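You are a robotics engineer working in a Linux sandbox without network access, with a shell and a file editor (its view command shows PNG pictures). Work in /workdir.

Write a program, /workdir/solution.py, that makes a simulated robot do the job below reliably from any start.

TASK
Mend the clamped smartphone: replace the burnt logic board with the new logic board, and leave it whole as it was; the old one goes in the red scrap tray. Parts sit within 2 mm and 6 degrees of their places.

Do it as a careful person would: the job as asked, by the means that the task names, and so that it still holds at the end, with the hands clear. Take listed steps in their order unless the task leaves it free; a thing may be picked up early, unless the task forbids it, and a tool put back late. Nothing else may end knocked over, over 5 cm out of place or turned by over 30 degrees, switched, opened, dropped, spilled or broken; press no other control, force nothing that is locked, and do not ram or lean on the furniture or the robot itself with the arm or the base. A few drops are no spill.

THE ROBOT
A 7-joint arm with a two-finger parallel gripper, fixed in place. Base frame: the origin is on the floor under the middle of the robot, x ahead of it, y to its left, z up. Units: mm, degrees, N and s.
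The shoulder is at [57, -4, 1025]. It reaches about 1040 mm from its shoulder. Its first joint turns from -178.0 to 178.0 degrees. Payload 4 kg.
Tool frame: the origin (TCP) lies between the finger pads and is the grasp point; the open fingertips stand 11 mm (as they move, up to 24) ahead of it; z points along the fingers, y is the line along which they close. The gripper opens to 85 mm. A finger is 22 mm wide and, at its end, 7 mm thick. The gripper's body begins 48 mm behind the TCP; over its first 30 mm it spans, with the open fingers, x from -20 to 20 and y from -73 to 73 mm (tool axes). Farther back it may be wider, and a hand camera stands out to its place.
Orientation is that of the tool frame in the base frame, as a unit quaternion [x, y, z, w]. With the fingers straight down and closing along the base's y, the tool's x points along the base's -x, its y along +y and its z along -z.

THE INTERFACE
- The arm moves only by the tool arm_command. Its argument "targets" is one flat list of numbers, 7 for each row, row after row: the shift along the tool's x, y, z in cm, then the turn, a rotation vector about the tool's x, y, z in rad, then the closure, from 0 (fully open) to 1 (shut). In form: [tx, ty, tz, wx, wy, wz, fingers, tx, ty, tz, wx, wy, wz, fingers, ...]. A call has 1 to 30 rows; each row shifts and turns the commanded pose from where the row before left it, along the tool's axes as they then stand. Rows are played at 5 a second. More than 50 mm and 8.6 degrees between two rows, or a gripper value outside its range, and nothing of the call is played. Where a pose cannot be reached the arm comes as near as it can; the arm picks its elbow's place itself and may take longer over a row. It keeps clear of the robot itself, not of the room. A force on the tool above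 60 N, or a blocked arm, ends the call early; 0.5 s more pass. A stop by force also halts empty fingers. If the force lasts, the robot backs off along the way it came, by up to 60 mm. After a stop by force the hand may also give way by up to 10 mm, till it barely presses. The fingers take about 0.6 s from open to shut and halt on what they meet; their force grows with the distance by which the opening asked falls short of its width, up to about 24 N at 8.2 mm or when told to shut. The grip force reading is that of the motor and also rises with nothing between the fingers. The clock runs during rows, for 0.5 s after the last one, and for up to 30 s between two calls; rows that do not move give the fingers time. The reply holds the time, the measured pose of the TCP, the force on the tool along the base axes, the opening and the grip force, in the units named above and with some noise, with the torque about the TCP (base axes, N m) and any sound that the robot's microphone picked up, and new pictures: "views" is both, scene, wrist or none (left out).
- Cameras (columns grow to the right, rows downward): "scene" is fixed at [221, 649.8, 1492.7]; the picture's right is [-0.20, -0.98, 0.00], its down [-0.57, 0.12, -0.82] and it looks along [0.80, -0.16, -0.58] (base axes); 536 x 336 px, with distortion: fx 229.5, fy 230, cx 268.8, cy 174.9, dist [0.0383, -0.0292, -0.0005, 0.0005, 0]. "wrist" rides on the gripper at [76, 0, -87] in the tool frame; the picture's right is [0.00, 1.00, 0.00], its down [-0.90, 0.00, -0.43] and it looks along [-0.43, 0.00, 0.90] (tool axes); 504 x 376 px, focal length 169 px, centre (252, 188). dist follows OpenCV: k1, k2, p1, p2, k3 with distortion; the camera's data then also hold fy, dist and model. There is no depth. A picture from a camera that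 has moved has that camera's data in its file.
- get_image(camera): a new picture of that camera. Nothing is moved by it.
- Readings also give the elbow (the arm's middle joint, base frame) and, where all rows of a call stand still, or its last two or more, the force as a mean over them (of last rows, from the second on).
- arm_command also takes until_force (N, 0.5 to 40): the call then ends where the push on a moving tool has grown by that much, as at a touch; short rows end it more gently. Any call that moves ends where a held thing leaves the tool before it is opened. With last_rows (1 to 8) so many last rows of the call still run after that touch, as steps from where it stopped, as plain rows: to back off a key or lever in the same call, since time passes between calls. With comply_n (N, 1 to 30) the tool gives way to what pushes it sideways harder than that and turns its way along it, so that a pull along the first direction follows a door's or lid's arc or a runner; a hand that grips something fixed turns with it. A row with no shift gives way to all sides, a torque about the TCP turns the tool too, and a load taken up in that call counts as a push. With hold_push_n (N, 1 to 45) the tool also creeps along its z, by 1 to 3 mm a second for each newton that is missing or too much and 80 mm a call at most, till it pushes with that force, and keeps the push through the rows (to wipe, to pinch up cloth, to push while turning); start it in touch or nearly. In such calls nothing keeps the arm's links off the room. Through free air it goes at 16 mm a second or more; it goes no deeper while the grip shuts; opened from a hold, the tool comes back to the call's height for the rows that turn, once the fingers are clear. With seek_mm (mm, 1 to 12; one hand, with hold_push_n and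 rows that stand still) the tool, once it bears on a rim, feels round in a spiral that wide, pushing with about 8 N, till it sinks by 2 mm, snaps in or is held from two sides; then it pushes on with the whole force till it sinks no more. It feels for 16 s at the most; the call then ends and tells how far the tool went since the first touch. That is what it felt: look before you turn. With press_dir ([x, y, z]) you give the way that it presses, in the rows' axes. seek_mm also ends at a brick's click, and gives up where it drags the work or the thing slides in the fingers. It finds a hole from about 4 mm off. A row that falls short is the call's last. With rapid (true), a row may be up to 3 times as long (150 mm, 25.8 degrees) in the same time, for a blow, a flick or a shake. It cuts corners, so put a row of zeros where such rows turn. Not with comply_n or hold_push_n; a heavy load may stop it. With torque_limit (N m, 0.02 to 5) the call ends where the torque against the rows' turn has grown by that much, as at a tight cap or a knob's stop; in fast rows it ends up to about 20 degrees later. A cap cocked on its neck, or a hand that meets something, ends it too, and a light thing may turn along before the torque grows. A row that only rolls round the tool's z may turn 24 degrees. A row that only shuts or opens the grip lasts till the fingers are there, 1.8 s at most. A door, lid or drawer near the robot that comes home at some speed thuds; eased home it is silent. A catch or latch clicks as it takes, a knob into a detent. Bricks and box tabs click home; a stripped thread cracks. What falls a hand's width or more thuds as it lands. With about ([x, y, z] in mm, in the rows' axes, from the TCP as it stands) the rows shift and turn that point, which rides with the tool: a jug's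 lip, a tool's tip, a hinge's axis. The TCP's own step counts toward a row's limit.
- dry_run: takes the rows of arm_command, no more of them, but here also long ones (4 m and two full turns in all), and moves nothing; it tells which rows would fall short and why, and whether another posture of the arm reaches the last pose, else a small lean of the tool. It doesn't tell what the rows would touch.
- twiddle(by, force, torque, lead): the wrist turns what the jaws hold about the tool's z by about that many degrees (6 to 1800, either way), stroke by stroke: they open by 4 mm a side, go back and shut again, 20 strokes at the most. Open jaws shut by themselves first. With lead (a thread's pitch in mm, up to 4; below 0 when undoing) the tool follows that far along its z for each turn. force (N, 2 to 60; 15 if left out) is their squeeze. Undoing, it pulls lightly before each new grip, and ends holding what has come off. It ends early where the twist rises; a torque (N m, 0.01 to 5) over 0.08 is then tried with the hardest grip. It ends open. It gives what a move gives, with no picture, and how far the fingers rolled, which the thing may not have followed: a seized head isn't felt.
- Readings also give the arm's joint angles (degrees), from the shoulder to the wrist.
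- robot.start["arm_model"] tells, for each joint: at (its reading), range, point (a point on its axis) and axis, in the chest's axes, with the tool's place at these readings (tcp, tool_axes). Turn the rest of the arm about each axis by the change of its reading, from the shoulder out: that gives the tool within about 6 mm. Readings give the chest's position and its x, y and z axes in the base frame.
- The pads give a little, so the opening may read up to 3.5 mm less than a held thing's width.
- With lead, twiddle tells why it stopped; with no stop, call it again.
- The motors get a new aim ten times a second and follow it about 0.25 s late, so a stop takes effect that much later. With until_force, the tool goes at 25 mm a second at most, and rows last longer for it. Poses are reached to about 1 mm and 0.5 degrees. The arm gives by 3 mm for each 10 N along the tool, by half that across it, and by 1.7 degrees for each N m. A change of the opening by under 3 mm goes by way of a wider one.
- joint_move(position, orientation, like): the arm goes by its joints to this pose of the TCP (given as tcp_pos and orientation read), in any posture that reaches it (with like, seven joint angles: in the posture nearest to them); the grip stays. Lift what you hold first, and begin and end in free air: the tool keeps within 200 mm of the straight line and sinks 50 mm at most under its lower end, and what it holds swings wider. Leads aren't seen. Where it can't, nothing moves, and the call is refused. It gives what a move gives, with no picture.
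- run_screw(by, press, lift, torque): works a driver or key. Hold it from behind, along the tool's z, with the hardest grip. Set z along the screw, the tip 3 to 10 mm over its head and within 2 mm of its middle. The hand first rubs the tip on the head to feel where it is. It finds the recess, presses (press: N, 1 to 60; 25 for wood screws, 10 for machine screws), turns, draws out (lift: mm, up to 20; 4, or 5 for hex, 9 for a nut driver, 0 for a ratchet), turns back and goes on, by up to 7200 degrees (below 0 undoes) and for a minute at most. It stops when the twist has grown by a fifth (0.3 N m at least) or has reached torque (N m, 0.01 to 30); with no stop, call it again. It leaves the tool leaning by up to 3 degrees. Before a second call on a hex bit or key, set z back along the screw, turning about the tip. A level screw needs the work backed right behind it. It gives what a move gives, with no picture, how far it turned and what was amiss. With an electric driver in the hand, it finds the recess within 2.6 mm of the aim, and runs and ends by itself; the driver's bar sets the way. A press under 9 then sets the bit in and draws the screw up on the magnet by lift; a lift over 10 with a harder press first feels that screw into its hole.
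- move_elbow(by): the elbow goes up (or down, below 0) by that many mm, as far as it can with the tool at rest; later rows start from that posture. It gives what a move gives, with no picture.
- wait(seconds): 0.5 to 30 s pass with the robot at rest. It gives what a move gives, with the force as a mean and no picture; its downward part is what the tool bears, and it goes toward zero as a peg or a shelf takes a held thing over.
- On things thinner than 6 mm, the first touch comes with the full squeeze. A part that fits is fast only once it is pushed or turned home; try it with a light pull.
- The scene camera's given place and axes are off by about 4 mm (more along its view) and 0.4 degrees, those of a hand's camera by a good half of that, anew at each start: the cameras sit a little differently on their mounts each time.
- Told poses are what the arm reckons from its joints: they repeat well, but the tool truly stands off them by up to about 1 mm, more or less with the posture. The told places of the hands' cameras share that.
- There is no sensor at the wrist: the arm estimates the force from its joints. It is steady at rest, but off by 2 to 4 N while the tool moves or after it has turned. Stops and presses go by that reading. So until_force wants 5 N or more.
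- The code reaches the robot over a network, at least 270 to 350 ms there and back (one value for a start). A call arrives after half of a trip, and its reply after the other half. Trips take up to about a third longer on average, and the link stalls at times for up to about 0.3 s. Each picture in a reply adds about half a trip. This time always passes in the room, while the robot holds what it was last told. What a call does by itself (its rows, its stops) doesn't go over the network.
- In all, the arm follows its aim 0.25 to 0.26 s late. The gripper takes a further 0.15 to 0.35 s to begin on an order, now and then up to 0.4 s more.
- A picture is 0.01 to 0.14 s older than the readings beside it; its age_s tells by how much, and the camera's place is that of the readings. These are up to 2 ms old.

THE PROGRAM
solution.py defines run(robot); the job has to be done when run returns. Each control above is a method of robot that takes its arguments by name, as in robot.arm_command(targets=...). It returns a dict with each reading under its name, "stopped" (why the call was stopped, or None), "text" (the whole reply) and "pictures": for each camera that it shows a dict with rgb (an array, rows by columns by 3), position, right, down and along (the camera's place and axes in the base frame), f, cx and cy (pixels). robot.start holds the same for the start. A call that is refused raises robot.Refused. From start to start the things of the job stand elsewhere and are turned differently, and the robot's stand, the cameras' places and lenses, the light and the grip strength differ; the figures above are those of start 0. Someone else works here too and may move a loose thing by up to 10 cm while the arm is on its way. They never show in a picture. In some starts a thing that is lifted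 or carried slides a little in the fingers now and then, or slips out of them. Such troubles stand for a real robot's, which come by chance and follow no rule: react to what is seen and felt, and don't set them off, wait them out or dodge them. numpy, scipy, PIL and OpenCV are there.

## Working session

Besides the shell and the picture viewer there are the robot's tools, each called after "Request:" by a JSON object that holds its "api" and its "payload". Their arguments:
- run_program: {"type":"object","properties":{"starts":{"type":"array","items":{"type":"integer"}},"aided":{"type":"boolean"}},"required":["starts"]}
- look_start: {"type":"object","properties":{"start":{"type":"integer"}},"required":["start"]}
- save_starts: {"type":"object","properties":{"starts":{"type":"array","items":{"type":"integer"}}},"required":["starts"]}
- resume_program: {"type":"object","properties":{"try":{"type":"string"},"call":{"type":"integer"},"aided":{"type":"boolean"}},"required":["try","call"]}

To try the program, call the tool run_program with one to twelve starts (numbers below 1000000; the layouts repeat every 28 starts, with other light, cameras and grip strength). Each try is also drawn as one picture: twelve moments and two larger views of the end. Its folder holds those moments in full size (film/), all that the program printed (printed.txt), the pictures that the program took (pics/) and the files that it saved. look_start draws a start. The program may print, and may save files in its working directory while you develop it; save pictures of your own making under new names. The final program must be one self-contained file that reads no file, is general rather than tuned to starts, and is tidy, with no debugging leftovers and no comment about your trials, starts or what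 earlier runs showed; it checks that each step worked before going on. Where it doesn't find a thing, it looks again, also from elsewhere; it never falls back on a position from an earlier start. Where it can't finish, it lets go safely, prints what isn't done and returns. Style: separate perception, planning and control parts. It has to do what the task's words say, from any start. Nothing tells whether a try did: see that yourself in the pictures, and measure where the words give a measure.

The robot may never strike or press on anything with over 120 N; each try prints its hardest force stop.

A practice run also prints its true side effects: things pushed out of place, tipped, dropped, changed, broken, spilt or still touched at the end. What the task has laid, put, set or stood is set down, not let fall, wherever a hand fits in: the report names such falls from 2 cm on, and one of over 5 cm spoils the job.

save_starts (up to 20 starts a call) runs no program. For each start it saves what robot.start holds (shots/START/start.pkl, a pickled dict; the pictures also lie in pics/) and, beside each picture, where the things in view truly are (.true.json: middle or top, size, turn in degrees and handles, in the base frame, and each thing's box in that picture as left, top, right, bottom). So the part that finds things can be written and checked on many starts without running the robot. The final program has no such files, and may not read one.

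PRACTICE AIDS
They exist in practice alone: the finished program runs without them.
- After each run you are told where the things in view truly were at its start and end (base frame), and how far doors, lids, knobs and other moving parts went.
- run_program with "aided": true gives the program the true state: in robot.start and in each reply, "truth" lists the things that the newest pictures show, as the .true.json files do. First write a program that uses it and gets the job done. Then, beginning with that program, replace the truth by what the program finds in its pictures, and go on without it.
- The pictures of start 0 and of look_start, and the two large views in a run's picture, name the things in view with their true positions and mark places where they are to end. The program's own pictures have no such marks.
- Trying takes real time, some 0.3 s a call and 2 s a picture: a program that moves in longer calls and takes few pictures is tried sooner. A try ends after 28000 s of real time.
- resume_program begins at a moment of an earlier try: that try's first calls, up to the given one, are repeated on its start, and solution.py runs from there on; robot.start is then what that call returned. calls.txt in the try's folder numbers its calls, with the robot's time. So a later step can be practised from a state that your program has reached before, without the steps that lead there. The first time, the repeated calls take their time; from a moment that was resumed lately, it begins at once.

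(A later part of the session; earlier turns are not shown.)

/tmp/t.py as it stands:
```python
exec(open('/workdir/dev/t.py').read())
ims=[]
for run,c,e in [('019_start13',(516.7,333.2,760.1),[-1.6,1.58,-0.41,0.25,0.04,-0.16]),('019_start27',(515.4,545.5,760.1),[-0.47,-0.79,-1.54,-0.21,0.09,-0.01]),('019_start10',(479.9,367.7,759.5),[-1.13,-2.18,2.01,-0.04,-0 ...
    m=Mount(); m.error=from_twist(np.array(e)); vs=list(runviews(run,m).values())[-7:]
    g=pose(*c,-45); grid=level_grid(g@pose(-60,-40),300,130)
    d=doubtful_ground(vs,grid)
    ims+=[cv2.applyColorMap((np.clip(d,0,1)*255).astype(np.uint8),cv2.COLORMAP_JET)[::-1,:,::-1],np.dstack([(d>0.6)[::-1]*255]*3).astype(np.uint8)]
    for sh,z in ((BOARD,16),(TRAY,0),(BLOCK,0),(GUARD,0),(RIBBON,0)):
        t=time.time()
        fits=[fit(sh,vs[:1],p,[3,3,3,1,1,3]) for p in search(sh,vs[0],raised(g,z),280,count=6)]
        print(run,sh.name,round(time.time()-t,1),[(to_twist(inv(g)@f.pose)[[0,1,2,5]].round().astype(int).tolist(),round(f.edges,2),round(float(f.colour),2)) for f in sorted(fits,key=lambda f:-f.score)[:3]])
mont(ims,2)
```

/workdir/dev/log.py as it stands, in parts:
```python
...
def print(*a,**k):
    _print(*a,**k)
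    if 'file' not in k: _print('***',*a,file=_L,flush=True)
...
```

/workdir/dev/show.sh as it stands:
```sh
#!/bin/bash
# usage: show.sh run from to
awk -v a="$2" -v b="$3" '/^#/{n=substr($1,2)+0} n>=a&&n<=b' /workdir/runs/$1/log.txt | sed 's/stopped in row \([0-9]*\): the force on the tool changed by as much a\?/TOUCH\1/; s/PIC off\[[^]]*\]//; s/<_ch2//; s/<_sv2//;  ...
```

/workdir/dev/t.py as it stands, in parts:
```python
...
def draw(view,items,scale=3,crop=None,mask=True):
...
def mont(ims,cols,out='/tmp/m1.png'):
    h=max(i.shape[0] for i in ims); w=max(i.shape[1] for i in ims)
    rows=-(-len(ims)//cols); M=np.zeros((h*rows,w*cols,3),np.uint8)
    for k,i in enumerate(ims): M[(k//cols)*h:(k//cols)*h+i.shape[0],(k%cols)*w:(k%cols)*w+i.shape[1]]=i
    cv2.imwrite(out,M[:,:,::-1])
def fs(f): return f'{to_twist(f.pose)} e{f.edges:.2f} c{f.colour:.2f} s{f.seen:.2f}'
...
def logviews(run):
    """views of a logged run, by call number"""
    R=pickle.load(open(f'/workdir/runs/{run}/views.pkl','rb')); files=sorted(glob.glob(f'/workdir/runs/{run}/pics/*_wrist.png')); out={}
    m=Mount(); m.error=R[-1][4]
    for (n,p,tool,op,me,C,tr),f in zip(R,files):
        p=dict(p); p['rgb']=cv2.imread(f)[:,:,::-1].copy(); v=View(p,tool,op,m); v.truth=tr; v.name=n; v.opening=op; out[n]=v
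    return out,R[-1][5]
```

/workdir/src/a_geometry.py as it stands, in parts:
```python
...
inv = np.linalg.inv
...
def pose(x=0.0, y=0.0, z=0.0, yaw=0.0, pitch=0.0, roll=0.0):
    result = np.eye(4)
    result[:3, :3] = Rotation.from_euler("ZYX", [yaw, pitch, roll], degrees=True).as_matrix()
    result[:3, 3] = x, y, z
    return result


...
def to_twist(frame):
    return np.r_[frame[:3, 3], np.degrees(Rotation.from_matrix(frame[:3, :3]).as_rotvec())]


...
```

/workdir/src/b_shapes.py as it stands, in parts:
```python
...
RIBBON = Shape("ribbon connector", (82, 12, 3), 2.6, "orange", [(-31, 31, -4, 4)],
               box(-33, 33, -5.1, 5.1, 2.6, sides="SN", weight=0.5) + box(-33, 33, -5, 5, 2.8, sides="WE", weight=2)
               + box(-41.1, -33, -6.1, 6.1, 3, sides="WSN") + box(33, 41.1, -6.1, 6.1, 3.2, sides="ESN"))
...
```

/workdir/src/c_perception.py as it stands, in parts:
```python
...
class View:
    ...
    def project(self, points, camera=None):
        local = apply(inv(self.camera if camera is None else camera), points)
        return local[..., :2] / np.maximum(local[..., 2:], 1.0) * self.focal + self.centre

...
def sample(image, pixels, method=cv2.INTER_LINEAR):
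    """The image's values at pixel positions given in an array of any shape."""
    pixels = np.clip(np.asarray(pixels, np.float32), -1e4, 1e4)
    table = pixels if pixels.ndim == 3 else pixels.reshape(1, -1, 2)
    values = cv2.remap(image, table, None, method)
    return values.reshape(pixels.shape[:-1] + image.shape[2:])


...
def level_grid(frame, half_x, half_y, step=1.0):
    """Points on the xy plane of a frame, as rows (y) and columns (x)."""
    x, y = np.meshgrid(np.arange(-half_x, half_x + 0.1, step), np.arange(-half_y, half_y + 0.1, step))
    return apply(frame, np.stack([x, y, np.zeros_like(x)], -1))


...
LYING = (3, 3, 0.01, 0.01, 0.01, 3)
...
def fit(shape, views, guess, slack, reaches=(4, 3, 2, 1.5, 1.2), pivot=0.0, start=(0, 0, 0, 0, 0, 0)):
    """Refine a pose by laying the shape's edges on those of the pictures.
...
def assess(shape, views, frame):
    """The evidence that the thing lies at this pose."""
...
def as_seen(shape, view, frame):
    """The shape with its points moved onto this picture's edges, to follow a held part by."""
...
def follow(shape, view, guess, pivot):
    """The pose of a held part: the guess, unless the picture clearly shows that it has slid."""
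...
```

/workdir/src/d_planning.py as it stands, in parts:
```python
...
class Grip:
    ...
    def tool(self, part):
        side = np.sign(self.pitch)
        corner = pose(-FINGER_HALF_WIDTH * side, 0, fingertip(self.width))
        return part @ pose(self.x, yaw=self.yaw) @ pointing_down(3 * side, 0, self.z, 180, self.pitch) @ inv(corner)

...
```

View /workdir/runs/025_start27/film.png

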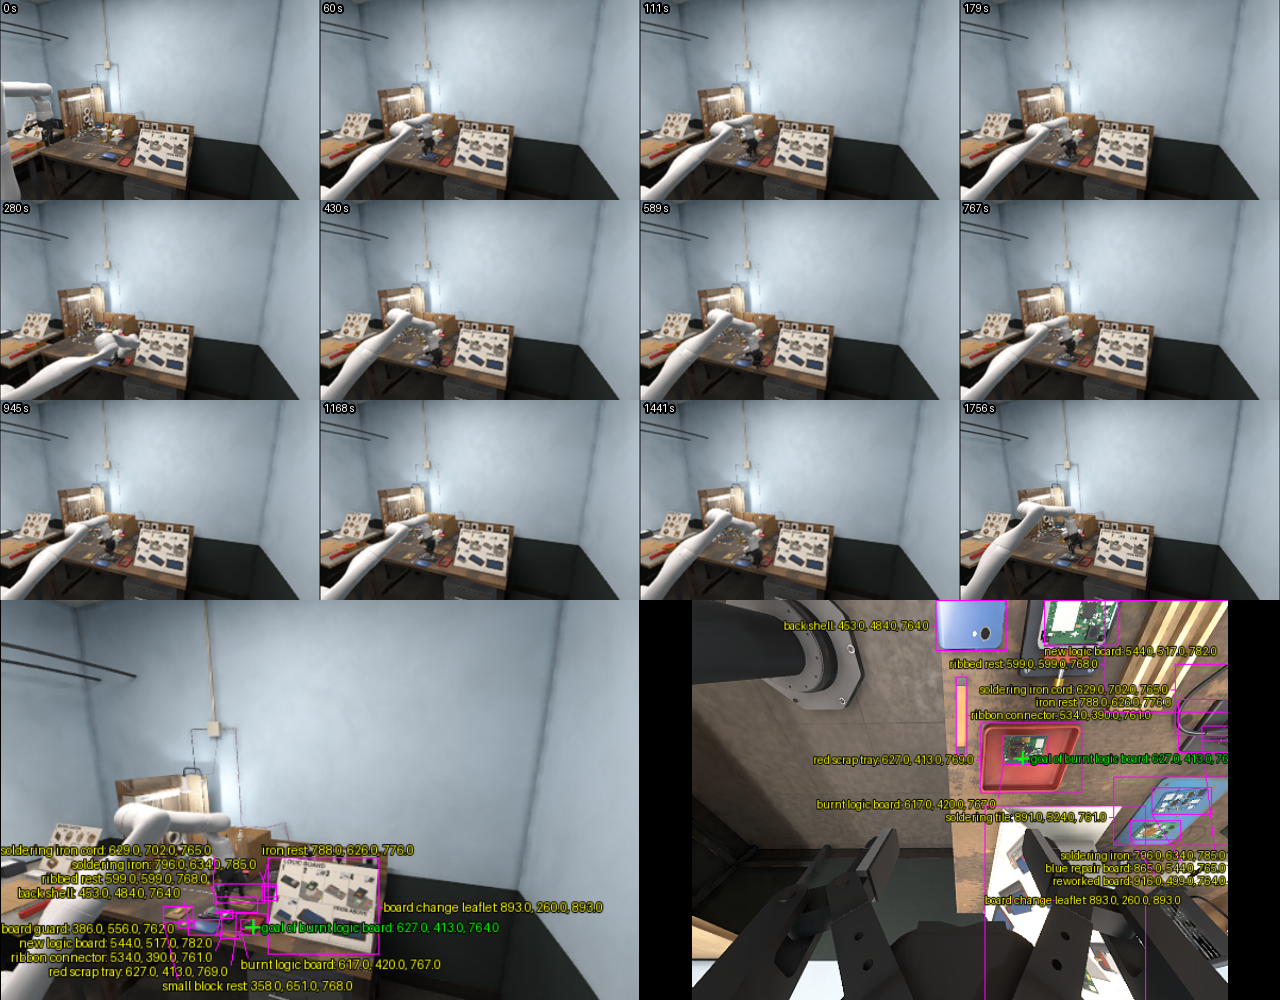

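```bash
cd /workdir && dev/show.sh 025_start27 60 82; echo ...; dev/show.sh 025_start27 118 175
```

```text
#60 t130.6 rise<sight tip[-96 -84.4] low44.9 y180 p-5.9 w58.0 F[1 2 -5] 
#61 t132.5 sight<transfer tip[33.2 0 ] low44.8 y-180 p-11.9 w16.4 F[-1 0 -3] 
#62 t133.9 sight<transfer tip[33.3 0.5] low41.8 y-180 p-12.0 w16.4 F[-1 1 -3] 
 fit nector sight<transfer n1 [-10.5 0.2 22 0 0 0.2] d[0.5 0.2 0 0 0 0.2] e0.94 c1.00 s1.00
#63 t135.3 home_in<reach_for tip[34.6 0.7] low26.0 y-180 p-12.0 w16.4 F[-2 0 -2] 
#64 t136.3 home_in<reach_for tip[33.4 0.3] low26.2 y-180 p-12.0 w16.4 F[-1 1 -2] 
#65 t137.4 home_in<reach_for tip[33.4 0.3] low26.1 y-180 p-12.0 w16.4 F[-1 0 -3] 
#66 t138.4 home_in<reach_for tip[33.4 0.4] low27.3 y-179 p-11.9 w16.4 F[-1 0 -4] 
#67 t140.9 feel_down<reach_for tip[33.6 0.2] low22.9 y-179 p-11.9 w16.4 F[0 2 4] TOUCH8 
#68 t142.5 feel_down<reach_for tip[33.4 1.3] low22.2 y-179 p-11.9 w16.4 F[0 -1 6] 
#69 t143.7 ease<reach_for tip[33.3 0.8] low22.7 y-179 p-11.9 w16.4 F[-1 1 3] 
#70 t145.7 set_opening<pick tip[33.4 0.6] low22.3 y-179 p-11.9 w12.0 F[-1 1 3] 
 fit nector pick<transfer n1 [-10.8 0.3 22 0 0 1 ] d[-0.3 0.1 0 0 0 0.8] e0.94 c1.00 s0.86
#71 t147.9 pick<transfer tip[33.2 0.7] low31.3 y-179 p-11.8 w12.0 F[3 -2 0] ['heard: pop']
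#72 t149.0 rise<pick tip[33.4 0.8] low35.8 y-179 p-11.8 w12.0 F[2 -2 0] 
#73 t150.2 carry<pick tip[33.4 0.8] low35.6 y-179 p-11.8 w12.0 F[3 -1 0] TRUE[-0.3 -0.9 0 ] 0 tilt1/0
 fit nector follow<check_hold n1 [-10.8 0.5 35.3 0.1 0 0.7] d[0 0 0 0 0 -0.3] e0.94 c1.00 s1.00
 in hand vs nominal [0 0.1 -0.6 0 -0.1 0.5]
#74 t154.7 carry<park tip[166.9 -96.5] low36.2 y179 p-11.8 w8.1 F[2 2 -1] stopped in row 13: the held thing left the tool; the command TRUE[-19.8 6.7 -35.7] 17 tilt180/0
*** ribbon connector: it slipped out of the fingers
#75 t156.0 rise<recover tip[166.5 -96.9] low55.1 y179 p-11.9 w8.1 F[3 -1 -2] 
#76 t157.0 rise<look_for tip[166.3 -96.9] low69.7 y179 p-11.9 w8.1 F[2 1 0] 
#77 t161.2 look_from<look_for tip[111.1 -213 ] low73.2 y85 p25.1 w84.8 F[2 -2 -2] 
 fit nector look_for<find_again n1 [102.8 -88.2 -0.7 0.8 0.5 17.1] d[0.2 0.3 -0.7 0.9 0.4 0.1] e0.91 c0.29 s1.00
 fit nector look_for<find_again n1 [110.6 -86.1 -0.4 -1.4 -1.2 16.3] d[-3.1 0.5 -0.4 -1.5 -1 -0.6] e0.64 c0.29 s1.00
 fit nector look_for<find_again n1 [103.1 -89.4 1.8 -0.3 4.1 18.8] d[1 5.1 -10.2 0.3 4.1 1.9] e0.91 c0.30 s1.00
 fit nector look_for<find_again n1 [107.5 -98.4 21.3 -8 -1.4 16.6] d[0.3 1.2 -2.7 -8.1 -0.2 -0.3] e0.76 c0.27 s1.00
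#78 t166.9 look_from<look_for tip[88.4 -93.4] low80.0 y174 p-0.1 w84.8 F[1 -1 0] 
 fit nector look_for<find_again n2 [102.8 -87.5 -1.8 1.4 0.4 17 ] d[0.6 1.9 -3.6 1.1 -3.9 -1.8] e0.89 c0.44 s1.00
 fit nector look_for<find_again n2 [102.8 -87.5 -1.8 1.4 0.4 17 ] d[0.3 0.6 -1.1 0.6 -0.2 -0.1] e0.88 c0.44 s1.00
 fit nector look_for<find_again n2 [110.9 -85.2 -1.8 -1.9 -1.3 16.6] d[0.6 0.8 -1.3 -0.6 0 0.3] e0.64 c0.44 s1.00
*** done: take the ribbon connector off
 grip burnt logic board [39 0 19.5 0 0 0 ] (-5, -0.4, -15, 0.0) overlap 0.4
#79 t168.9 sight<transfer tip[40.7 -0.7] low46.5 y-180 p-15.0 w56.0 F[1 -1 -1] 
#80 t170.2 sight<transfer tip[40.9 -0.7] low40.4 y-180 p-15.0 w56.0 F[2 -1 0] 
 fit board sight<transfer n1 [40 -0.3 19.5 0 0 0.1] d[1 -0.3 0 0 0 0.1] e0.83 c0.62 s1.00
#81 t171.6 home_in<reach_for tip[42.6 -0.8] low25.6 y-180 p-15.0 w56.0 F[1 0 1] 
#82 t172.6 home_in<reach_for tip[41.6 0 ] low26.1 y-180 p-15.0 w56.0 F[1 -1 0] 
...
#118 t235.6 home_in<install tip[35.5 -1 ] low27.0 y180 p15.1 w50.8 F[2 1 -2] 
#119 t236.6 home_in<install tip[36.8 -0.8] low26.8 y179 p15.0 w50.8 F[3 0 -2] 
#120 t237.7 home_in<install tip[36.2 0.3] low26.5 y179 p15.0 w50.8 F[2 1 -3] 
#121 t240.2 feel_down<push_home tip[36.1 0.1] low20.1 y179 p14.9 w50.8 F[-2 0 2] TOUCH8 
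#122 t241.8 feel_down<push_home tip[36.1 0.1] low19.9 y179 p14.8 w50.8 F[-3 1 4] 
#123 t243.3 ease<push_home tip[36.1 0 ] low19.9 y179 p14.8 w50.8 F[-1 1 3] TRUE[-0.1 -0.7 0.7] -1 tilt1/0
 fit board follow<check_hold n1 [39.6 0.3 19.5 0 -0.2 -0.3] d[-0.3 0 0 0 0 0 ] e0.83 c0.81 s1.00
 in hand vs nominal [0.1 0.4 -0.7 -0.1 0.1 0.4]
#124 t244.8 ease<let_go tip[36.1 0.1] low19.9 y179 p14.8 w50.8 F[-1 1 2] 
#125 t246.9 set_opening<let_go tip[36.4 0.1] low20.9 y179 p14.8 w55.6 F[-1 0 1] 
#126 t248.3 let_go<install tip[35.7 0.4] low28.7 y179 p14.8 w55.6 F[0 0 1] 
#127 t249.7 let_go<install tip[36.6 0.3] low43.0 y179 p14.8 w55.6 F[0 0 -2] 
 fit board let_go<install n1 [39.9 -0.4 19.5 0 0 -0.6] d[0.1 -0.7 0 0 0 -0.3] e0.86 c0.84 s1.00
*** done: fit the new logic board
 grip ribbon connector [102.8 -87.5 0 0 0 17 ] (-36.5, 0.75, 42, 0) overlap 0.2
#128 t252.1 sight<transfer tip[64 -99.4] low46.0 y-163 p41.8 w18.5 F[0 1 2] 
#129 t253.6 sight<transfer tip[63.6 -100.1] low21.4 y-163 p41.8 w18.5 F[0 0 0] 
 fit nector sight<transfer n1 [101.8 -87.9 0 0 0 16.5] d[-1.1 0 0 0 0 -0.5] e0.86 c0.90 s0.60
#130 t255.2 home_in<reach_for tip[62 -99.5] low4.6 y-163 p41.8 w18.5 F[1 -1 0] 
#131 t257.5 feel_down<reach_for tip[62.7 -98.9] low2.0 y-163 p41.7 w18.5 F[0 -1 3] TOUCH7 
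#132 t259.1 feel_down<reach_for tip[63 -98.7] low1.2 y-163 p41.9 w18.5 F[-2 -2 6] 
#133 t260.3 ease<reach_for tip[62.6 -99.1] low1.6 y-163 p41.9 w18.5 F[-2 -2 2] 
#134 t262.2 set_opening<pick tip[62.1 -99 ] low1.5 y-163 p41.9 w10.4 F[0 0 2] 
 fit nector pick<transfer n1 [102.4 -87.7 1.2 0 0 16.4] d[0.6 0 0 0 0 -0.1] e0.73 c0.84 s0.15
#135 t264.4 pick<transfer tip[62.5 -99 ] low11.3 y-163 p41.9 w10.4 F[0 0 -1] 
#136 t265.6 rise<pick tip[62.6 -99.5] low35.4 y-163 p41.9 w10.8 F[1 0 -1] 
#137 t266.9 carry<pick tip[62.2 -99.5] low35.9 y-163 p41.9 w10.8 F[0 -1 -2] TRUE[0.3 0.3 -0.4] -0 tilt180/0
 fit nector follow<check_hold n1 [101.7 -88.4 35.6 0 0 16.5] d[-0.2 0 0 0 0 0 ] e0.88 c0.84 s0.15
 in hand vs nominal [-0.5 -0.8 0.3 -0.2 0.1 -0.3]
#138 t269.2 carry<park tip[81.7 -95.7] low36.2 y-180 p41.9 w10.4 F[-1 -1 -1] TRUE[0.4 0.1 -0.7] -1 tilt180/0
 fit nector follow<check_hold n1 [122.5 -96.6 35.9 -0.1 0 -0.3] d[-0.4 0 0 0 0 0 ] e0.76 c0.95 s0.15
 in hand vs nominal [-0.5 -0.8 0.3 -0.2 0.1 -0.3]
#139 t273.1 feel_down<lower_onto tip[81.2 -95.9] low4.4 y-180 p41.9 w10.0 F[0 1 1] 
#140 t275.5 feel_down<lower_onto tip[81.2 -95.8] low1.6 y-180 p41.9 w10.0 F[0 0 1] TOUCH8 
#141 t277.1 feel_down<lower_onto tip[81.2 -95.5] low1.6 y-180 p42.0 w10.0 F[-2 -1 5] 
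#142 t278.3 ease<let_go tip[81.2 -95.4] low1.6 y-180 p41.9 w10.0 F[-1 1 -1] 
#143 t280.3 set_opening<let_go tip[81.5 -95.5] low1.8 y-180 p41.9 w19.2 F[-1 2 -2] 
#144 t281.7 let_go<park tip[81.8 -95.5] low10.1 y-180 p41.9 w19.2 F[-1 -1 -2] 
#145 t283.1 let_go<park tip[81.5 -95.8] low23.7 y-180 p41.9 w19.2 F[-2 1 -2] 
 fit nector let_go<park n1 [122.5 -95.3 0 0 0 -0.2] d[0.1 1 0 0 0 0 ] e0.85 c0.98 s0.60
 grip ribbon connector [122.5 -95.3 0 0 0 -0.2] (36.5, -0.2, -12, 0.0) overlap 0.2
#146 t284.6 rise<sight tip[81.6 -95.6] low45.8 y-180 p41.9 w19.2 F[-1 0 -3] 
#147 t287.8 sight<transfer tip[166.7 -95.3] low45.6 y180 p-11.8 w16.4 F[-3 2 -2] 
#148 t289.2 sight<transfer tip[166.9 -95.6] low19.3 y180 p-11.9 w16.4 F[0 2 1] 
 fit nector sight<transfer n1 [123.1 -95.5 0 0 0 -0.7] d[0.6 -0.2 0 0 0 -0.4] e0.96 c0.99 s1.00
#149 t290.6 home_in<reach_for tip[167.2 -97.1] low3.7 y179 p-12.0 w16.4 F[-3 1 2] 
#150 t291.6 home_in<reach_for tip[167.4 -95.9] low4.4 y179 p-12.0 w16.4 F[-3 1 1] 
#151 t294.4 feel_down<reach_for tip[167.5 -95.4] low0.1 y179 p-12.0 w16.4 F[1 1 0] TOUCH10 
#152 t296.1 feel_down<reach_for tip[167.4 -95.2] low-0.0 y179 p-11.9 w16.4 F[-2 0 5] 
#153 t297.3 ease<reach_for tip[167.4 -95.7] low0.1 y179 p-11.9 w16.4 F[0 2 0] 
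#154 t299.3 set_opening<pick tip[167.4 -95.7] low0.1 y179 p-11.9 w12.0 F[0 1 -1] 
 fit nector pick<transfer n1 [122.8 -94.9 0 0 0 -0.1] d[-0.3 0.6 0 0 0 0.6] e0.95 c1.00 s0.84
#155 t301.5 pick<transfer tip[167.5 -95.4] low9.5 y179 p-11.9 w12.0 F[-1 -2 -1] 
#156 t302.7 rise<pick tip[167.5 -95.8] low35.2 y179 p-11.9 w12.0 F[2 -1 0] 
#157 t303.9 carry<pick tip[167.6 -95.9] low36.4 y179 p-11.9 w12.0 F[1 -1 -1] TRUE[0.3 -1.4 0.9] 0 tilt180/0
 fit nector follow<check_hold n1 [123.1 -95.2 36.4 0.3 0 0 ] d[0.1 -0.1 0 0 0 0 ] e0.97 c1.00 s1.00
 in hand vs nominal [-0.3 0.2 -0.4 0.3 -0.1 0.7]
#158 t307.5 carry<install tip[33.6 -1.2] low36.3 y-180 p-11.9 w12.0 F[-2 -2 1] TRUE[-0.2 -0.7 1 ] 0 tilt180/0
 fit nector follow<check_hold n1 [-11.1 -1.4 36.2 0.3 0 1 ] d[-0.1 -0.2 0 0 0.1 0 ] e0.85 c0.99 s1.00
 in hand vs nominal [-0.3 0.2 -0.4 0.3 -0.1 0.7]
#159 t309.1 install<transfer tip[33.4 -0.9] low29.0 y-180 p-11.9 w12.0 F[-2 -3 0] TRUE[0 -0.9 0.3] 0 tilt180/0
 fit nector follow<check_hold n1 [-11.2 -1.2 28.9 0.3 0 1.1] d[-0.1 -0.3 0 0 0 0.1] e0.83 c0.99 s1.00
 in hand vs nominal [-0.3 0.2 -0.4 0.3 -0.1 0.7]
#160 t310.5 home_in<install tip[33.3 -0.8] low29.3 y-180 p-11.9 w12.0 F[-2 -2 0] 
#161 t311.5 home_in<install tip[33.9 0.6] low29.5 y-180 p-11.8 w12.0 F[-2 -3 0] 
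#162 t312.5 home_in<install tip[33.9 0.4] low29.2 y-180 p-11.9 w12.0 F[-2 -2 0] 
#163 t315.4 feel_down<push_home tip[33.9 0.3] low22.6 y-179 p-11.9 w12.0 F[4 0 1] TOUCH11 
#164 t317.1 feel_down<push_home tip[33.9 0.6] low22.4 y-179 p-11.8 w12.0 F[3 2 4] 
#165 t318.7 push_home<install tip[33.9 1.4] low22.4 y-179 p-11.8 w12.0 F[2 2 7] 
#166 t320.3 ease<push_home tip[34 -0.1] low22.7 y-179 p-11.7 w12.0 F[3 4 2] TRUE[0.1 -0.6 1.6] -0 tilt178/0
 fit nector follow<check_hold n1 [-10.1 -0.5 22.7 0.2 0.3 1.5] d[0.5 -0.1 0.1 0 0.2 0.1] e0.82 c0.99 s1.00
 in hand vs nominal [0.2 0.2 -0.3 0.3 0 0.8]
#167 t322.3 install<transfer tip[32.8 0.2] low28.5 y-180 p-11.9 w12.0 F[1 2 -1] TRUE[0.1 -0.7 1.7] 0 tilt178/0
 fit nector follow<check_hold n1 [-11.5 0.3 28.5 0.2 0.3 0.9] d[-0.2 0.1 0 0 0.1 -0.1] e0.95 c0.99 s1.00
 in hand vs nominal [0.2 0.2 -0.3 0.3 0 0.8]
#168 t323.5 home_in<install tip[32.9 0.2] low28.4 y-180 p-11.9 w12.0 F[0 2 0] 
#169 t324.5 home_in<install tip[32.7 0.2] low29.4 y-180 p-11.9 w12.0 F[2 1 -1] 
#170 t325.6 home_in<install tip[33 0.2] low29.5 y-180 p-11.9 w12.0 F[4 1 0] 
#171 t326.7 home_in<install tip[33.3 0.3] low28.7 y-180 p-12.4 w12.0 F[1 0 -1] 
#172 t329.4 feel_down<push_home tip[33.9 0.5] low22.7 y-180 p-12.3 w12.0 F[0 0 3] TOUCH10 
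#173 t331.1 feel_down<push_home tip[34 0.7] low22.4 y-180 p-12.3 w12.0 F[1 0 6] 
#174 t332.7 push_home<install tip[34.1 1.2] low22.2 y-180 p-12.3 w12.0 F[-1 -1 8] 
#175 t334.3 ease<push_home tip[34.3 0.2] low22.4 y-180 p-12.3 w12.0 F[2 1 2] TRUE[0 -0.7 2.1] 0 tilt178/0
 fit nector follow<check_hold n1 [-9.8 0.3 22.2 0.3 -0.2 0.9] d[-0.1 0.1 0 0 0.1 -0.1] e0.95 c0.98 s1.00
 in hand vs nominal [0.2 0.2 -0.3 0.3 0 0.8]
```

```bash
cd /workdir && cat > /tmp/a.py <<'E'
exec(open('/workdir/dev/t.py').read())
V,C=logviews('025_start27')
def top(v,fr,hx=48,hy=14,s=0.125):
    g=level_grid(fr,hx,hy,s); return sample(v.rgb,v.project(g),cv2.INTER_CUBIC)[::-1]
ims=[top(V[62],C@pose(-10.5,0,24.7)),top(V[73],C@pose(-10.8,0.5,38)),top(V[148],C@pose(123.1,-95.5,2.7)),top(V[157],C@pose(123.1,-95.2,39))]
V2,C2=logviews('025_start3')
print(sorted(V2))
mont(ims,1,'/tmp/m1.png')
E
python3 /tmp/a.py; dev/show.sh 025_start3 66 80
```

```text
[0, 3, 4, 5, 6, 7, 8, 9, 10, 11, 19, 25, 28, 29, 36, 39, 45, 48, 49, 56, 59, 67, 70, 71, 75, 82, 85, 93, 96, 97, 104, 107, 113, 116, 117, 118, 125, 129, 132, 138, 141, 142, 143, 153, 155, 163, 166, 167, 168, 178, 180, 188, 191, 192, 193, 201]
#66 t142.6 ease<reach_for tip[33.9 -0.5] low21.9 y-180 p-12.2 w15.6 F[-1 -1 0] 
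#67 t144.6 set_opening<pick tip[33.7 0.1] low21.9 y-180 p-12.0 w12.0 F[-1 -1 2] 
 fit nector pick<transfer n1 [-10.3 -0.1 22 0 0 0.3] d[0.4 -0.2 0 0 0 0.3] e0.93 c1.00 s0.85
#68 t146.7 pick<transfer tip[32.9 0.4] low31.4 y-180 p-12.1 w12.0 F[1 -1 0] ['heard: pop']
#69 t147.7 rise<pick tip[33.4 0.1] low35.0 y-180 p-12.1 w12.0 F[1 0 0] 
#70 t148.9 carry<pick tip[33.2 0.4] low36.1 y-180 p-11.7 w12.0 F[1 1 -1] TRUE[0.6 0.1 0.1] -0 tilt0/0
 fit nector follow<check_hold n1 [-11.2 0.4 36.2 0.1 0.3 0.2] d[-0.3 0.1 -0.1 0 0 -0.2] e0.91 c1.00 s1.00
 in hand vs nominal [0.3 0 -0.1 0 0 0.1]
#71 t151.1 carry<park tip[31.7 -66.3] low36.1 y180 p-11.7 w12.0 F[1 1 1] TRUE[-0.2 0.7 -0.9] 0 tilt2/1
 fit nector follow<check_hold n1 [-12.9 -65.9 36.2 -0.4 0.1 -0.4] d[-0.5 0.2 -0.1 0 -0.1 -0.2] e0.68 c1.00 s1.00
 in hand vs nominal [1.7 0.1 -6.6 0.2 -9.2 0 ]
#72 t153.8 feel_down<lower_onto tip[31.3 -65.7] low17.1 y180 p-11.8 w12.0 F[-1 0 0] 
#73 t157.0 feel_down<lower_onto tip[30.9 -65.8] low5.5 y180 p-11.7 w12.0 F[0 0 0] 
#74 t158.4 rise<park tip[30.9 -65.5] low36.5 y180 p-11.7 w12.0 F[0 0 -2] 
#75 t160.0 carry<park tip[30.8 -89.6] low38.0 y180 p-2.5 w12.0 F[2 -1 0] TRUE[-0.1 -0.1 5.5] 0 tilt7/0
 fit nector follow<check_hold n1 [-12.8 -89.4 36.9 -0.1 0.4 0 ] d[-0.3 0.1 0 0 0.1 0.2] e0.91 c1.00 s1.00
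 in hand vs nominal [1.7 0.1 -6.6 0.2 -9.2 0 ]
#76 t163.6 feel_down<lower_onto tip[31 -90] low6.3 y180 p-2.5 w12.0 F[-1 1 0] 
#77 t166.4 feel_down<lower_onto tip[30.5 -90.4] low0.2 y180 p-2.5 w12.0 F[1 0 0] TOUCH10 
#78 t168.0 feel_down<lower_onto tip[30.6 -89.7] low0.0 y180 p-2.6 w12.0 F[-1 -1 5] 
#79 t169.2 ease<let_go tip[30.6 -89.8] low0.3 y180 p-2.5 w12.0 F[0 0 -1] 
#80 t171.2 set_opening<let_go tip[30.6 -89.8] low0.4 y180 p-2.5 w15.6 F[0 0 -1] 
```

View /tmp/m1.png

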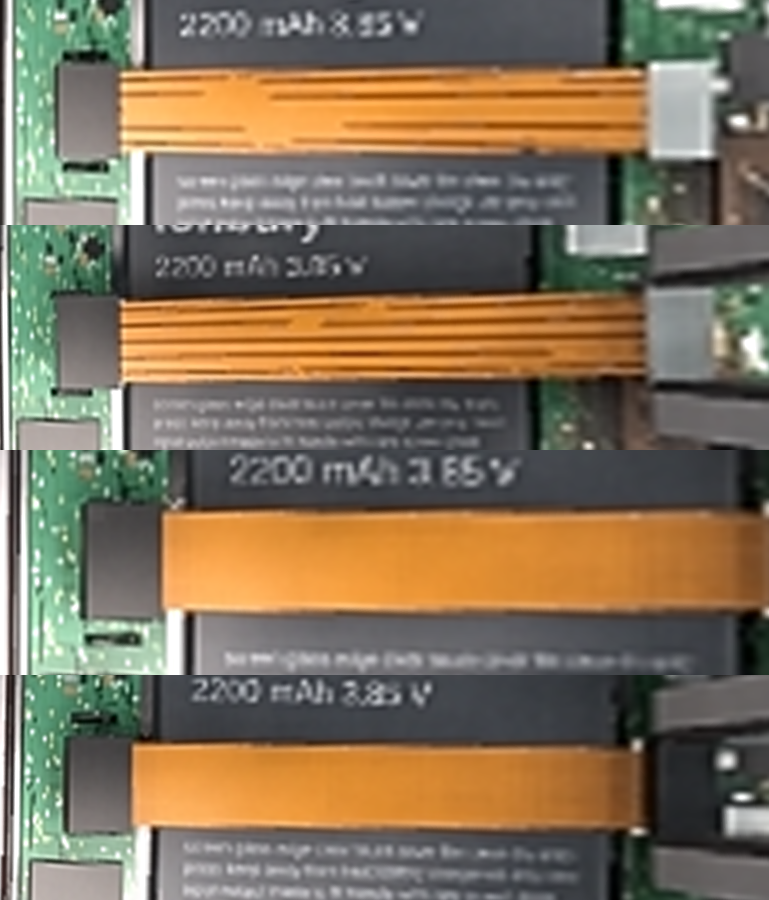

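```bash
cd /workdir && dev/show.sh 025_start6 48 60 | cut -c1-150; echo ...; dev/show.sh 025_start6 146 168; echo ...;  dev/show.sh 025_start6 212 245 | grep -v 'home_in\|in hand'
```

```text
#48 t115.0 carry<pick tip[45.3 -0.1] low37.2 y180 p-6.1 w50.8 F[-1 1 -2] TRUE[-0.7 -0.7 0.9] -0 tilt0/0
 fit guard follow<check_hold n1 [41.2 0.3 36.6 0.1 0 0.4] d[0.1 -0.1 0 0 0 -0.1] e0.92 c1.00 s1.00
 in hand vs nominal [-0.3 0.5 -0.2 0.1 0.1 0.7]
#49 t117.9 carry<park tip[91.4 -87.9] low36.8 y179 p-6.2 w50.8 F[0 0 -1] TRUE[0 -0.5 1.3] 0 tilt0/0
 fit guard follow<check_hold n1 [87.2 -87.5 36.2 0.2 0 0 ] d[-0.1 0 0 0 0 0 ] e0.91 c1.00 s1.00
 in hand vs nominal [-0.3 0.5 -0.2 0.1 0.1 0.7]
#50 t121.5 feel_down<lower_onto tip[91.4 -87.7] low5.4 y179 p-6.2 w50.8 F[1 2 0] 
#51 t124.2 feel_down<lower_onto tip[91.4 -87.4] low0.1 y179 p-6.2 w50.8 F[0 -2 1] TOUCH9 
#52 t125.9 feel_down<lower_onto tip[91.4 -87.3] low-0.1 y179 p-6.1 w50.8 F[-2 -2 6] 
#53 t127.1 ease<let_go tip[91.5 -87.2] low0.1 y179 p-6.2 w50.8 F[0 -2 1] 
#54 t129.4 set_opening<let_go tip[91.3 -87.2] low1.5 y179 p-6.2 w58.0 F[-1 -2 0] 
#55 t130.8 let_go<park tip[91.7 -87.6] low9.7 y179 p-6.2 w58.0 F[0 -1 -2] 
#56 t132.3 let_go<park tip[91.6 -87.4] low23.5 y179 p-6.2 w58.0 F[0 -1 0] 
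 fit guard let_go<park n1 [86.8 -86.7 0 0 0 -0.7] d[-0.5 0.1 0 0 0 -0.7] e0.89 c1.00 s1.00
*** done: take the board guard off
 grip ribbon connector [-11 0 22 0 0 0] (36.5, -0.2, -12, 0.0) overlap 0.1
#57 t133.7 rise<sight tip[90.9 -87.3] low44.8 y179 p-6.1 w58.0 F[0 -2 -1] 
#58 t135.5 sight<transfer tip[33.2 0.4] low45.5 y-180 p-11.8 w15.6 F[-1 -1 0] 
#59 t136.8 sight<transfer tip[33.2 0.2] low41.9 y-180 p-11.8 w15.6 F[0 -1 0] 
 fit nector sight<transfer n1 [-10.9 0 22 0 0 0 ] d[0.1 0 0 0 0 0 ] e0.85 c0.96 s1.00
#60 t138.2 home_in<reach_for tip[33.2 0.2] low26.7 y-180 p-11.8 w15.6 F[0 -1 0] 
...
#146 t289.4 let_go<install tip[34 0.1] low43.9 y-180 p-11.9 w16.4 F[0 0 -1] 
 fit nector let_go<install n1 [-10.6 -0.3 22 0 0 0.2] d[0.1 -0.5 0 0 0 -0.5] e0.76 c0.95 s1.00
*** done: fit the ribbon connector
 grip board guard [86.8 -86.7 0 0 0 -0.7] (-4, 0.4, -6, 0.0) overlap -0.4
#147 t291.5 sight<transfer tip[90.6 -86.7] low45.9 y179 p-5.8 w58.0 F[0 1 1] 
#148 t293.0 sight<transfer tip[90.5 -87 ] low21.4 y179 p-5.7 w57.6 F[-1 0 -1] 
 fit guard sight<transfer n1 [87.2 -87.5 0 0 0 -1.5] d[0.4 -0.8 0 0 0 -0.8] e0.10 c0.00 s1.00
#149 t294.8 rise<look_for tip[91.4 -87.3] low70.2 y179 p-5.7 w58.0 F[1 1 -2] 
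#150 t299.2 look_from<look_for tip[50.7 -197.3] low74.4 y71 p24.9 w85.2 F[4 2 0] 
 fit guard look_for<find_again n1 [33.9 -74.3 -1.6 -0.2 -1.2 -0.5] d[0 0.7 -1.6 -0.2 -1.2 0.3] e0.90 c1.00 s1.00
 fit guard look_for<find_again n1 [34.3 -75.8 1.2 -1.8 -1.8 -0.4] d[-1.6 5.3 -10.8 -1.8 -1.8 0.3] e0.87 c1.00 s1.00
 fit guard look_for<find_again n1 [42.8 -0.7 21.2 9 1.9 -0.4] d[1 -6.5 9.2 9 1.9 0.3] e0.67 c0.90 s0.94
 fit guard look_for<find_again n1 [34.8 -77.3 4.2 -3.1 -3.5 -0.4] d[-2.1 8.7 -19.8 -3.1 -3.5 0.3] e0.85 c1.00 s1.00
#151 t304.9 look_from<look_for tip[55.3 -75.1] low80.5 y162 p0.4 w85.2 F[0 0 0] 
 fit guard look_for<find_again n2 [34.1 -75.2 0.1 -1.3 -1.1 -0.3] d[0.3 -0.9 1.7 -1 0.1 0.2] e0.89 c1.00 s1.00
 fit guard look_for<find_again n2 [34.1 -75.2 0.1 -1.3 -1 -0.4] d[-0.2 0.6 -1.1 0.5 0.8 0 ] e0.90 c1.00 s1.00
 fit guard look_for<find_again n2 [34.1 -75.2 0.1 -1.4 -1.1 -0.4] d[-0.9 2.3 -4 1.7 2.3 0.1] e0.89 c1.00 s1.00
 grip board guard [34.1 -75.2 0 0 0 -0.4] (-4, 0.4, -6, 0.0) overlap -0.4
#152 t306.8 sight<transfer tip[38.7 -74.8] low46.4 y180 p-5.5 w58.4 F[0 0 -1] 
#153 t308.3 sight<transfer tip[38.2 -75.7] low21.5 y180 p-5.5 w58.4 F[0 1 1] 
 fit guard sight<transfer n1 [33.9 -75.1 0 0 0 -0.3] d[-0.2 0.2 0 0 0 0.1] e0.89 c1.00 s1.00
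#154 t309.9 home_in<reach_for tip[38.9 -75.3] low5.5 y180 p-5.5 w58.4 F[1 0 0] 
#155 t311.0 home_in<reach_for tip[37.7 -74.7] low5.2 y180 p-6.1 w58.4 F[0 -1 0] 
#156 t312.0 home_in<reach_for tip[37.7 -74.8] low5.2 y180 p-6.1 w58.4 F[0 0 0] 
#157 t313.1 home_in<reach_for tip[37.7 -74.8] low5.2 y180 p-6.1 w58.4 F[0 0 0] 
#158 t315.4 feel_down<reach_for tip[37.6 -75.1] low3.5 y180 p-6.1 w58.4 F[0 0 1] TOUCH7 
#159 t317.1 feel_down<reach_for tip[37.7 -74.4] low3.2 y180 p-6.1 w58.4 F[-1 -1 5] 
*** board guard: the fingers did not come down on the ground beside it
#160 t318.7 rise<recover tip[37.7 -75.4] low51.8 y180 p-6.0 w58.4 F[0 1 0] 
 grip board guard [33.9 -75.1 0 0 0 -0.3] (-4, 0.4, -6, 0.0) overlap -0.4
#161 t320.5 sight<transfer tip[37.9 -75.4] low21.5 y180 p-5.8 w58.4 F[1 0 2] 
 fit guard sight<transfer n1 [34.4 -75 0 0 0 0.1] d[0.5 0 0 0 0 0.3] e0.89 c1.00 s1.00
#162 t322.2 home_in<reach_for tip[38.6 -75.1] low5.5 y-180 p-5.9 w58.4 F[0 0 2] 
#163 t323.2 home_in<reach_for tip[38.4 -74.9] low6.0 y-180 p-5.9 w58.4 F[0 0 1] 
#164 t324.3 home_in<reach_for tip[38.5 -75 ] low5.9 y-180 p-5.9 w58.4 F[0 0 1] 
#165 t325.3 home_in<reach_for tip[38.3 -75.6] low5.0 y180 p-6.1 w58.4 F[1 1 1] 
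#166 t327.7 feel_down<reach_for tip[38.3 -74.9] low3.4 y180 p-6.1 w58.4 F[-1 0 1] TOUCH8 
#167 t329.4 feel_down<reach_for tip[38.2 -75.1] low3.1 y180 p-6.1 w58.4 F[-1 -1 6] 
*** board guard: the fingers did not come down on the ground beside it
#168 t331.1 rise<recover tip[38.1 -74.7] low51.9 y180 p-5.9 w58.4 F[-2 -1 0] 
 grip board guard [34.4 -75 0 0 0 0.1] (3, 0.4, 8, 0.0) overlap -0.4
...
#212 t403.3 feel_down<reach_for tip[26.9 -74.9] low3.0 y-0 p-11.7 w58.4 F[0 1 4] 
*** board guard: the fingers did not come down on the ground beside it
#213 t405.0 rise<recover tip[26.3 -74.7] low52.3 y-0 p-11.7 w58.4 F[0 0 -2] 
 grip board guard [33.5 -75.6 0 0 0 -0.2] (0, -0.5, -12, -90) overlap 0.5
#214 t408.8 sight<transfer tip[32.8 -83.6] low20.5 y90 p-12.5 w45.2 F[2 1 -1] 
 fit guard sight<transfer n1 [34.1 -75.8 0 0 0 -0.4] d[0.6 -0.3 0 0 0 -0.3] e0.83 c1.00 s1.00
#219 t416.2 feel_down<reach_for tip[33.7 -84 ] low-0.2 y90 p-11.9 w45.2 F[0 0 2] TOUCH10 
#220 t417.8 feel_down<reach_for tip[33.8 -83.9] low-0.3 y90 p-11.8 w45.2 F[-2 -1 7] 
#221 t419.3 ease<reach_for tip[33.8 -83.8] low0.6 y90 p-11.8 w45.2 F[0 0 0] 
#222 t421.4 set_opening<pick tip[33.9 -83.8] low-0.1 y90 p-11.8 w36.4 F[0 0 1] 
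 fit guard pick<transfer n1 [33.8 -76 -0.3 0 0 -0.2] d[-0.2 -0.2 0 0 0 0.3] e0.93 c1.00 s0.89
#223 t423.6 pick<transfer tip[34 -83.5] low8.8 y90 p-11.8 w36.4 F[-1 0 -1] 
#224 t424.9 rise<pick tip[33.8 -83.6] low36.1 y90 p-11.8 w36.4 F[-1 1 0] 
#225 t426.1 carry<pick tip[34.2 -82.5] low36.1 y90 p-11.8 w36.4 F[-1 1 1] TRUE[0 0.2 0.6] 0 tilt0/0
 fit guard follow<check_hold n1 [34.1 -74.7 35.9 -0.1 0 0 ] d[-0.1 0 0 0 0 0.1] e0.96 c1.00 s1.00
#226 t428.2 carry<park tip[86.5 -93.9] low36.5 y90 p-11.9 w36.4 F[-1 1 -1] TRUE[0.1 0.3 1.2] -0 tilt0/0
 fit guard follow<check_hold n1 [86.4 -85.9 36.1 -0.1 0.1 0.4] d[0 0.2 -0.1 0 0 0.2] e0.95 c1.00 s1.00
#227 t431.8 feel_down<lower_onto tip[87.4 -93.7] low5.6 y90 p-11.9 w36.4 F[-1 -2 0] 
#228 t434.5 feel_down<lower_onto tip[87.2 -93.7] low0.0 y90 p-11.9 w36.4 F[0 1 2] TOUCH9 
#229 t436.2 feel_down<lower_onto tip[87.3 -93.6] low-0.1 y90 p-11.7 w36.4 F[-1 0 7] 
#230 t437.4 ease<let_go tip[87.2 -93.6] low0.0 y90 p-11.9 w36.4 F[1 1 2] 
#231 t439.5 set_opening<let_go tip[87.2 -93.4] low1.2 y90 p-11.9 w45.2 F[1 1 2] 
#232 t440.9 let_go<park tip[87.5 -93.4] low9.6 y90 p-11.7 w45.2 F[0 0 0] 
#233 t442.4 let_go<park tip[87 -94.2] low22.8 y90 p-11.9 w45.2 F[0 1 -1] 
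 fit guard let_go<park n1 [87 -85.6 0 0 0 0.3] d[-0.1 0.3 0 0 0 0 ] e0.88 c1.00 s1.00
 grip board guard [87 -85.6 0 0 0 0.3] (-4, 0.4, -6, 0.0) overlap -0.4
#234 t446.4 sight<transfer tip[90.4 -85.3] low21.5 y-180 p-5.7 w58.4 F[-3 0 -1] 
 fit guard sight<transfer n1 [87.9 -85.1 0 0 0 0.3] d[0.9 0.5 0 0 0 0.1] e0.90 c1.00 s1.00
#239 t454.0 feel_down<reach_for tip[91.7 -84.5] low-0.3 y-180 p-6.2 w58.4 F[-2 1 0] TOUCH10 
#240 t455.6 feel_down<reach_for tip[91.7 -84.1] low-0.5 y-180 p-6.2 w58.8 F[-3 0 4] 
#241 t457.1 ease<reach_for tip[91.5 -84.7] low0.5 y-179 p-6.2 w58.4 F[0 1 -1] 
#242 t459.3 set_opening<pick tip[92 -84.2] low0.2 y-179 p-6.1 w50.8 F[0 1 1] 
 fit guard pick<transfer n1 [88.2 -83.8 -0.5 0 0 0.6] d[0.3 1.3 0 0 0 0.2] e0.95 c1.00 s0.90
#243 t461.6 pick<transfer tip[92.1 -84.4] low8.6 y-179 p-6.2 w50.8 F[0 0 -2] 
#244 t462.8 rise<pick tip[92.8 -84.7] low36.5 y-179 p-6.2 w50.8 F[0 1 -2] 
#245 t464.1 carry<pick tip[92.6 -84.8] low35.9 y-179 p-6.2 w50.8 F[0 0 -1] TRUE[-0.2 -0.6 1.3] -0 tilt0/0
 fit guard follow<check_hold n1 [88.5 -84.6 35.2 0.1 0 0.6] d[-0.3 -0.2 -0.1 0 0 0.1] e0.90 c1.00 s1.00
```

```bash
cd /workdir && sed -i "s|files=sorted(glob.glob(f'/workdir/runs/{run}/pics/\*_wrist.png'))|files=sorted(glob.glob(f'/workdir/runs/{run}/pics/*_wrist.png'),key=lambda f:int(os.path.basename(f).split('_')[0]))|" dev/t.py && cat > /tmp/a.py <<'E'
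exec(open('/workdir/dev/t.py').read())
V,C=logviews('025_start3')
place=C@pose(-10.3,-0.1,22,0.3)
place=fit(RIBBON,[V[67]],place,LYING).pose
looks=as_seen(RIBBON,V[67],place); ih=inv(V[67].tool)@place
g=V[71].tool@ih
s=follow(looks,V[71],g,36.5)
print(fs(assess(looks,[V[71]],g)),fs(assess(looks,[V[71]],s)),to_twist(inv(g)@s))
mont([draw(V[67],[(looks,place)],3,520),draw(V[71],[(looks,g)],3,520),draw(V[71],[(looks,s)],3,520)],3)
E
python3 /tmp/a.py
```

```text
[495.63 330.42 795.38  -0.3    0.45 -45.07] e0.56 c0.99 s1.00 [496.68 329.4  788.86  -3.79  -8.49 -45.08] e0.87 c1.00 s1.00 [ 1.49  0.07 -6.52  0.2  -9.36 -0.14]
```

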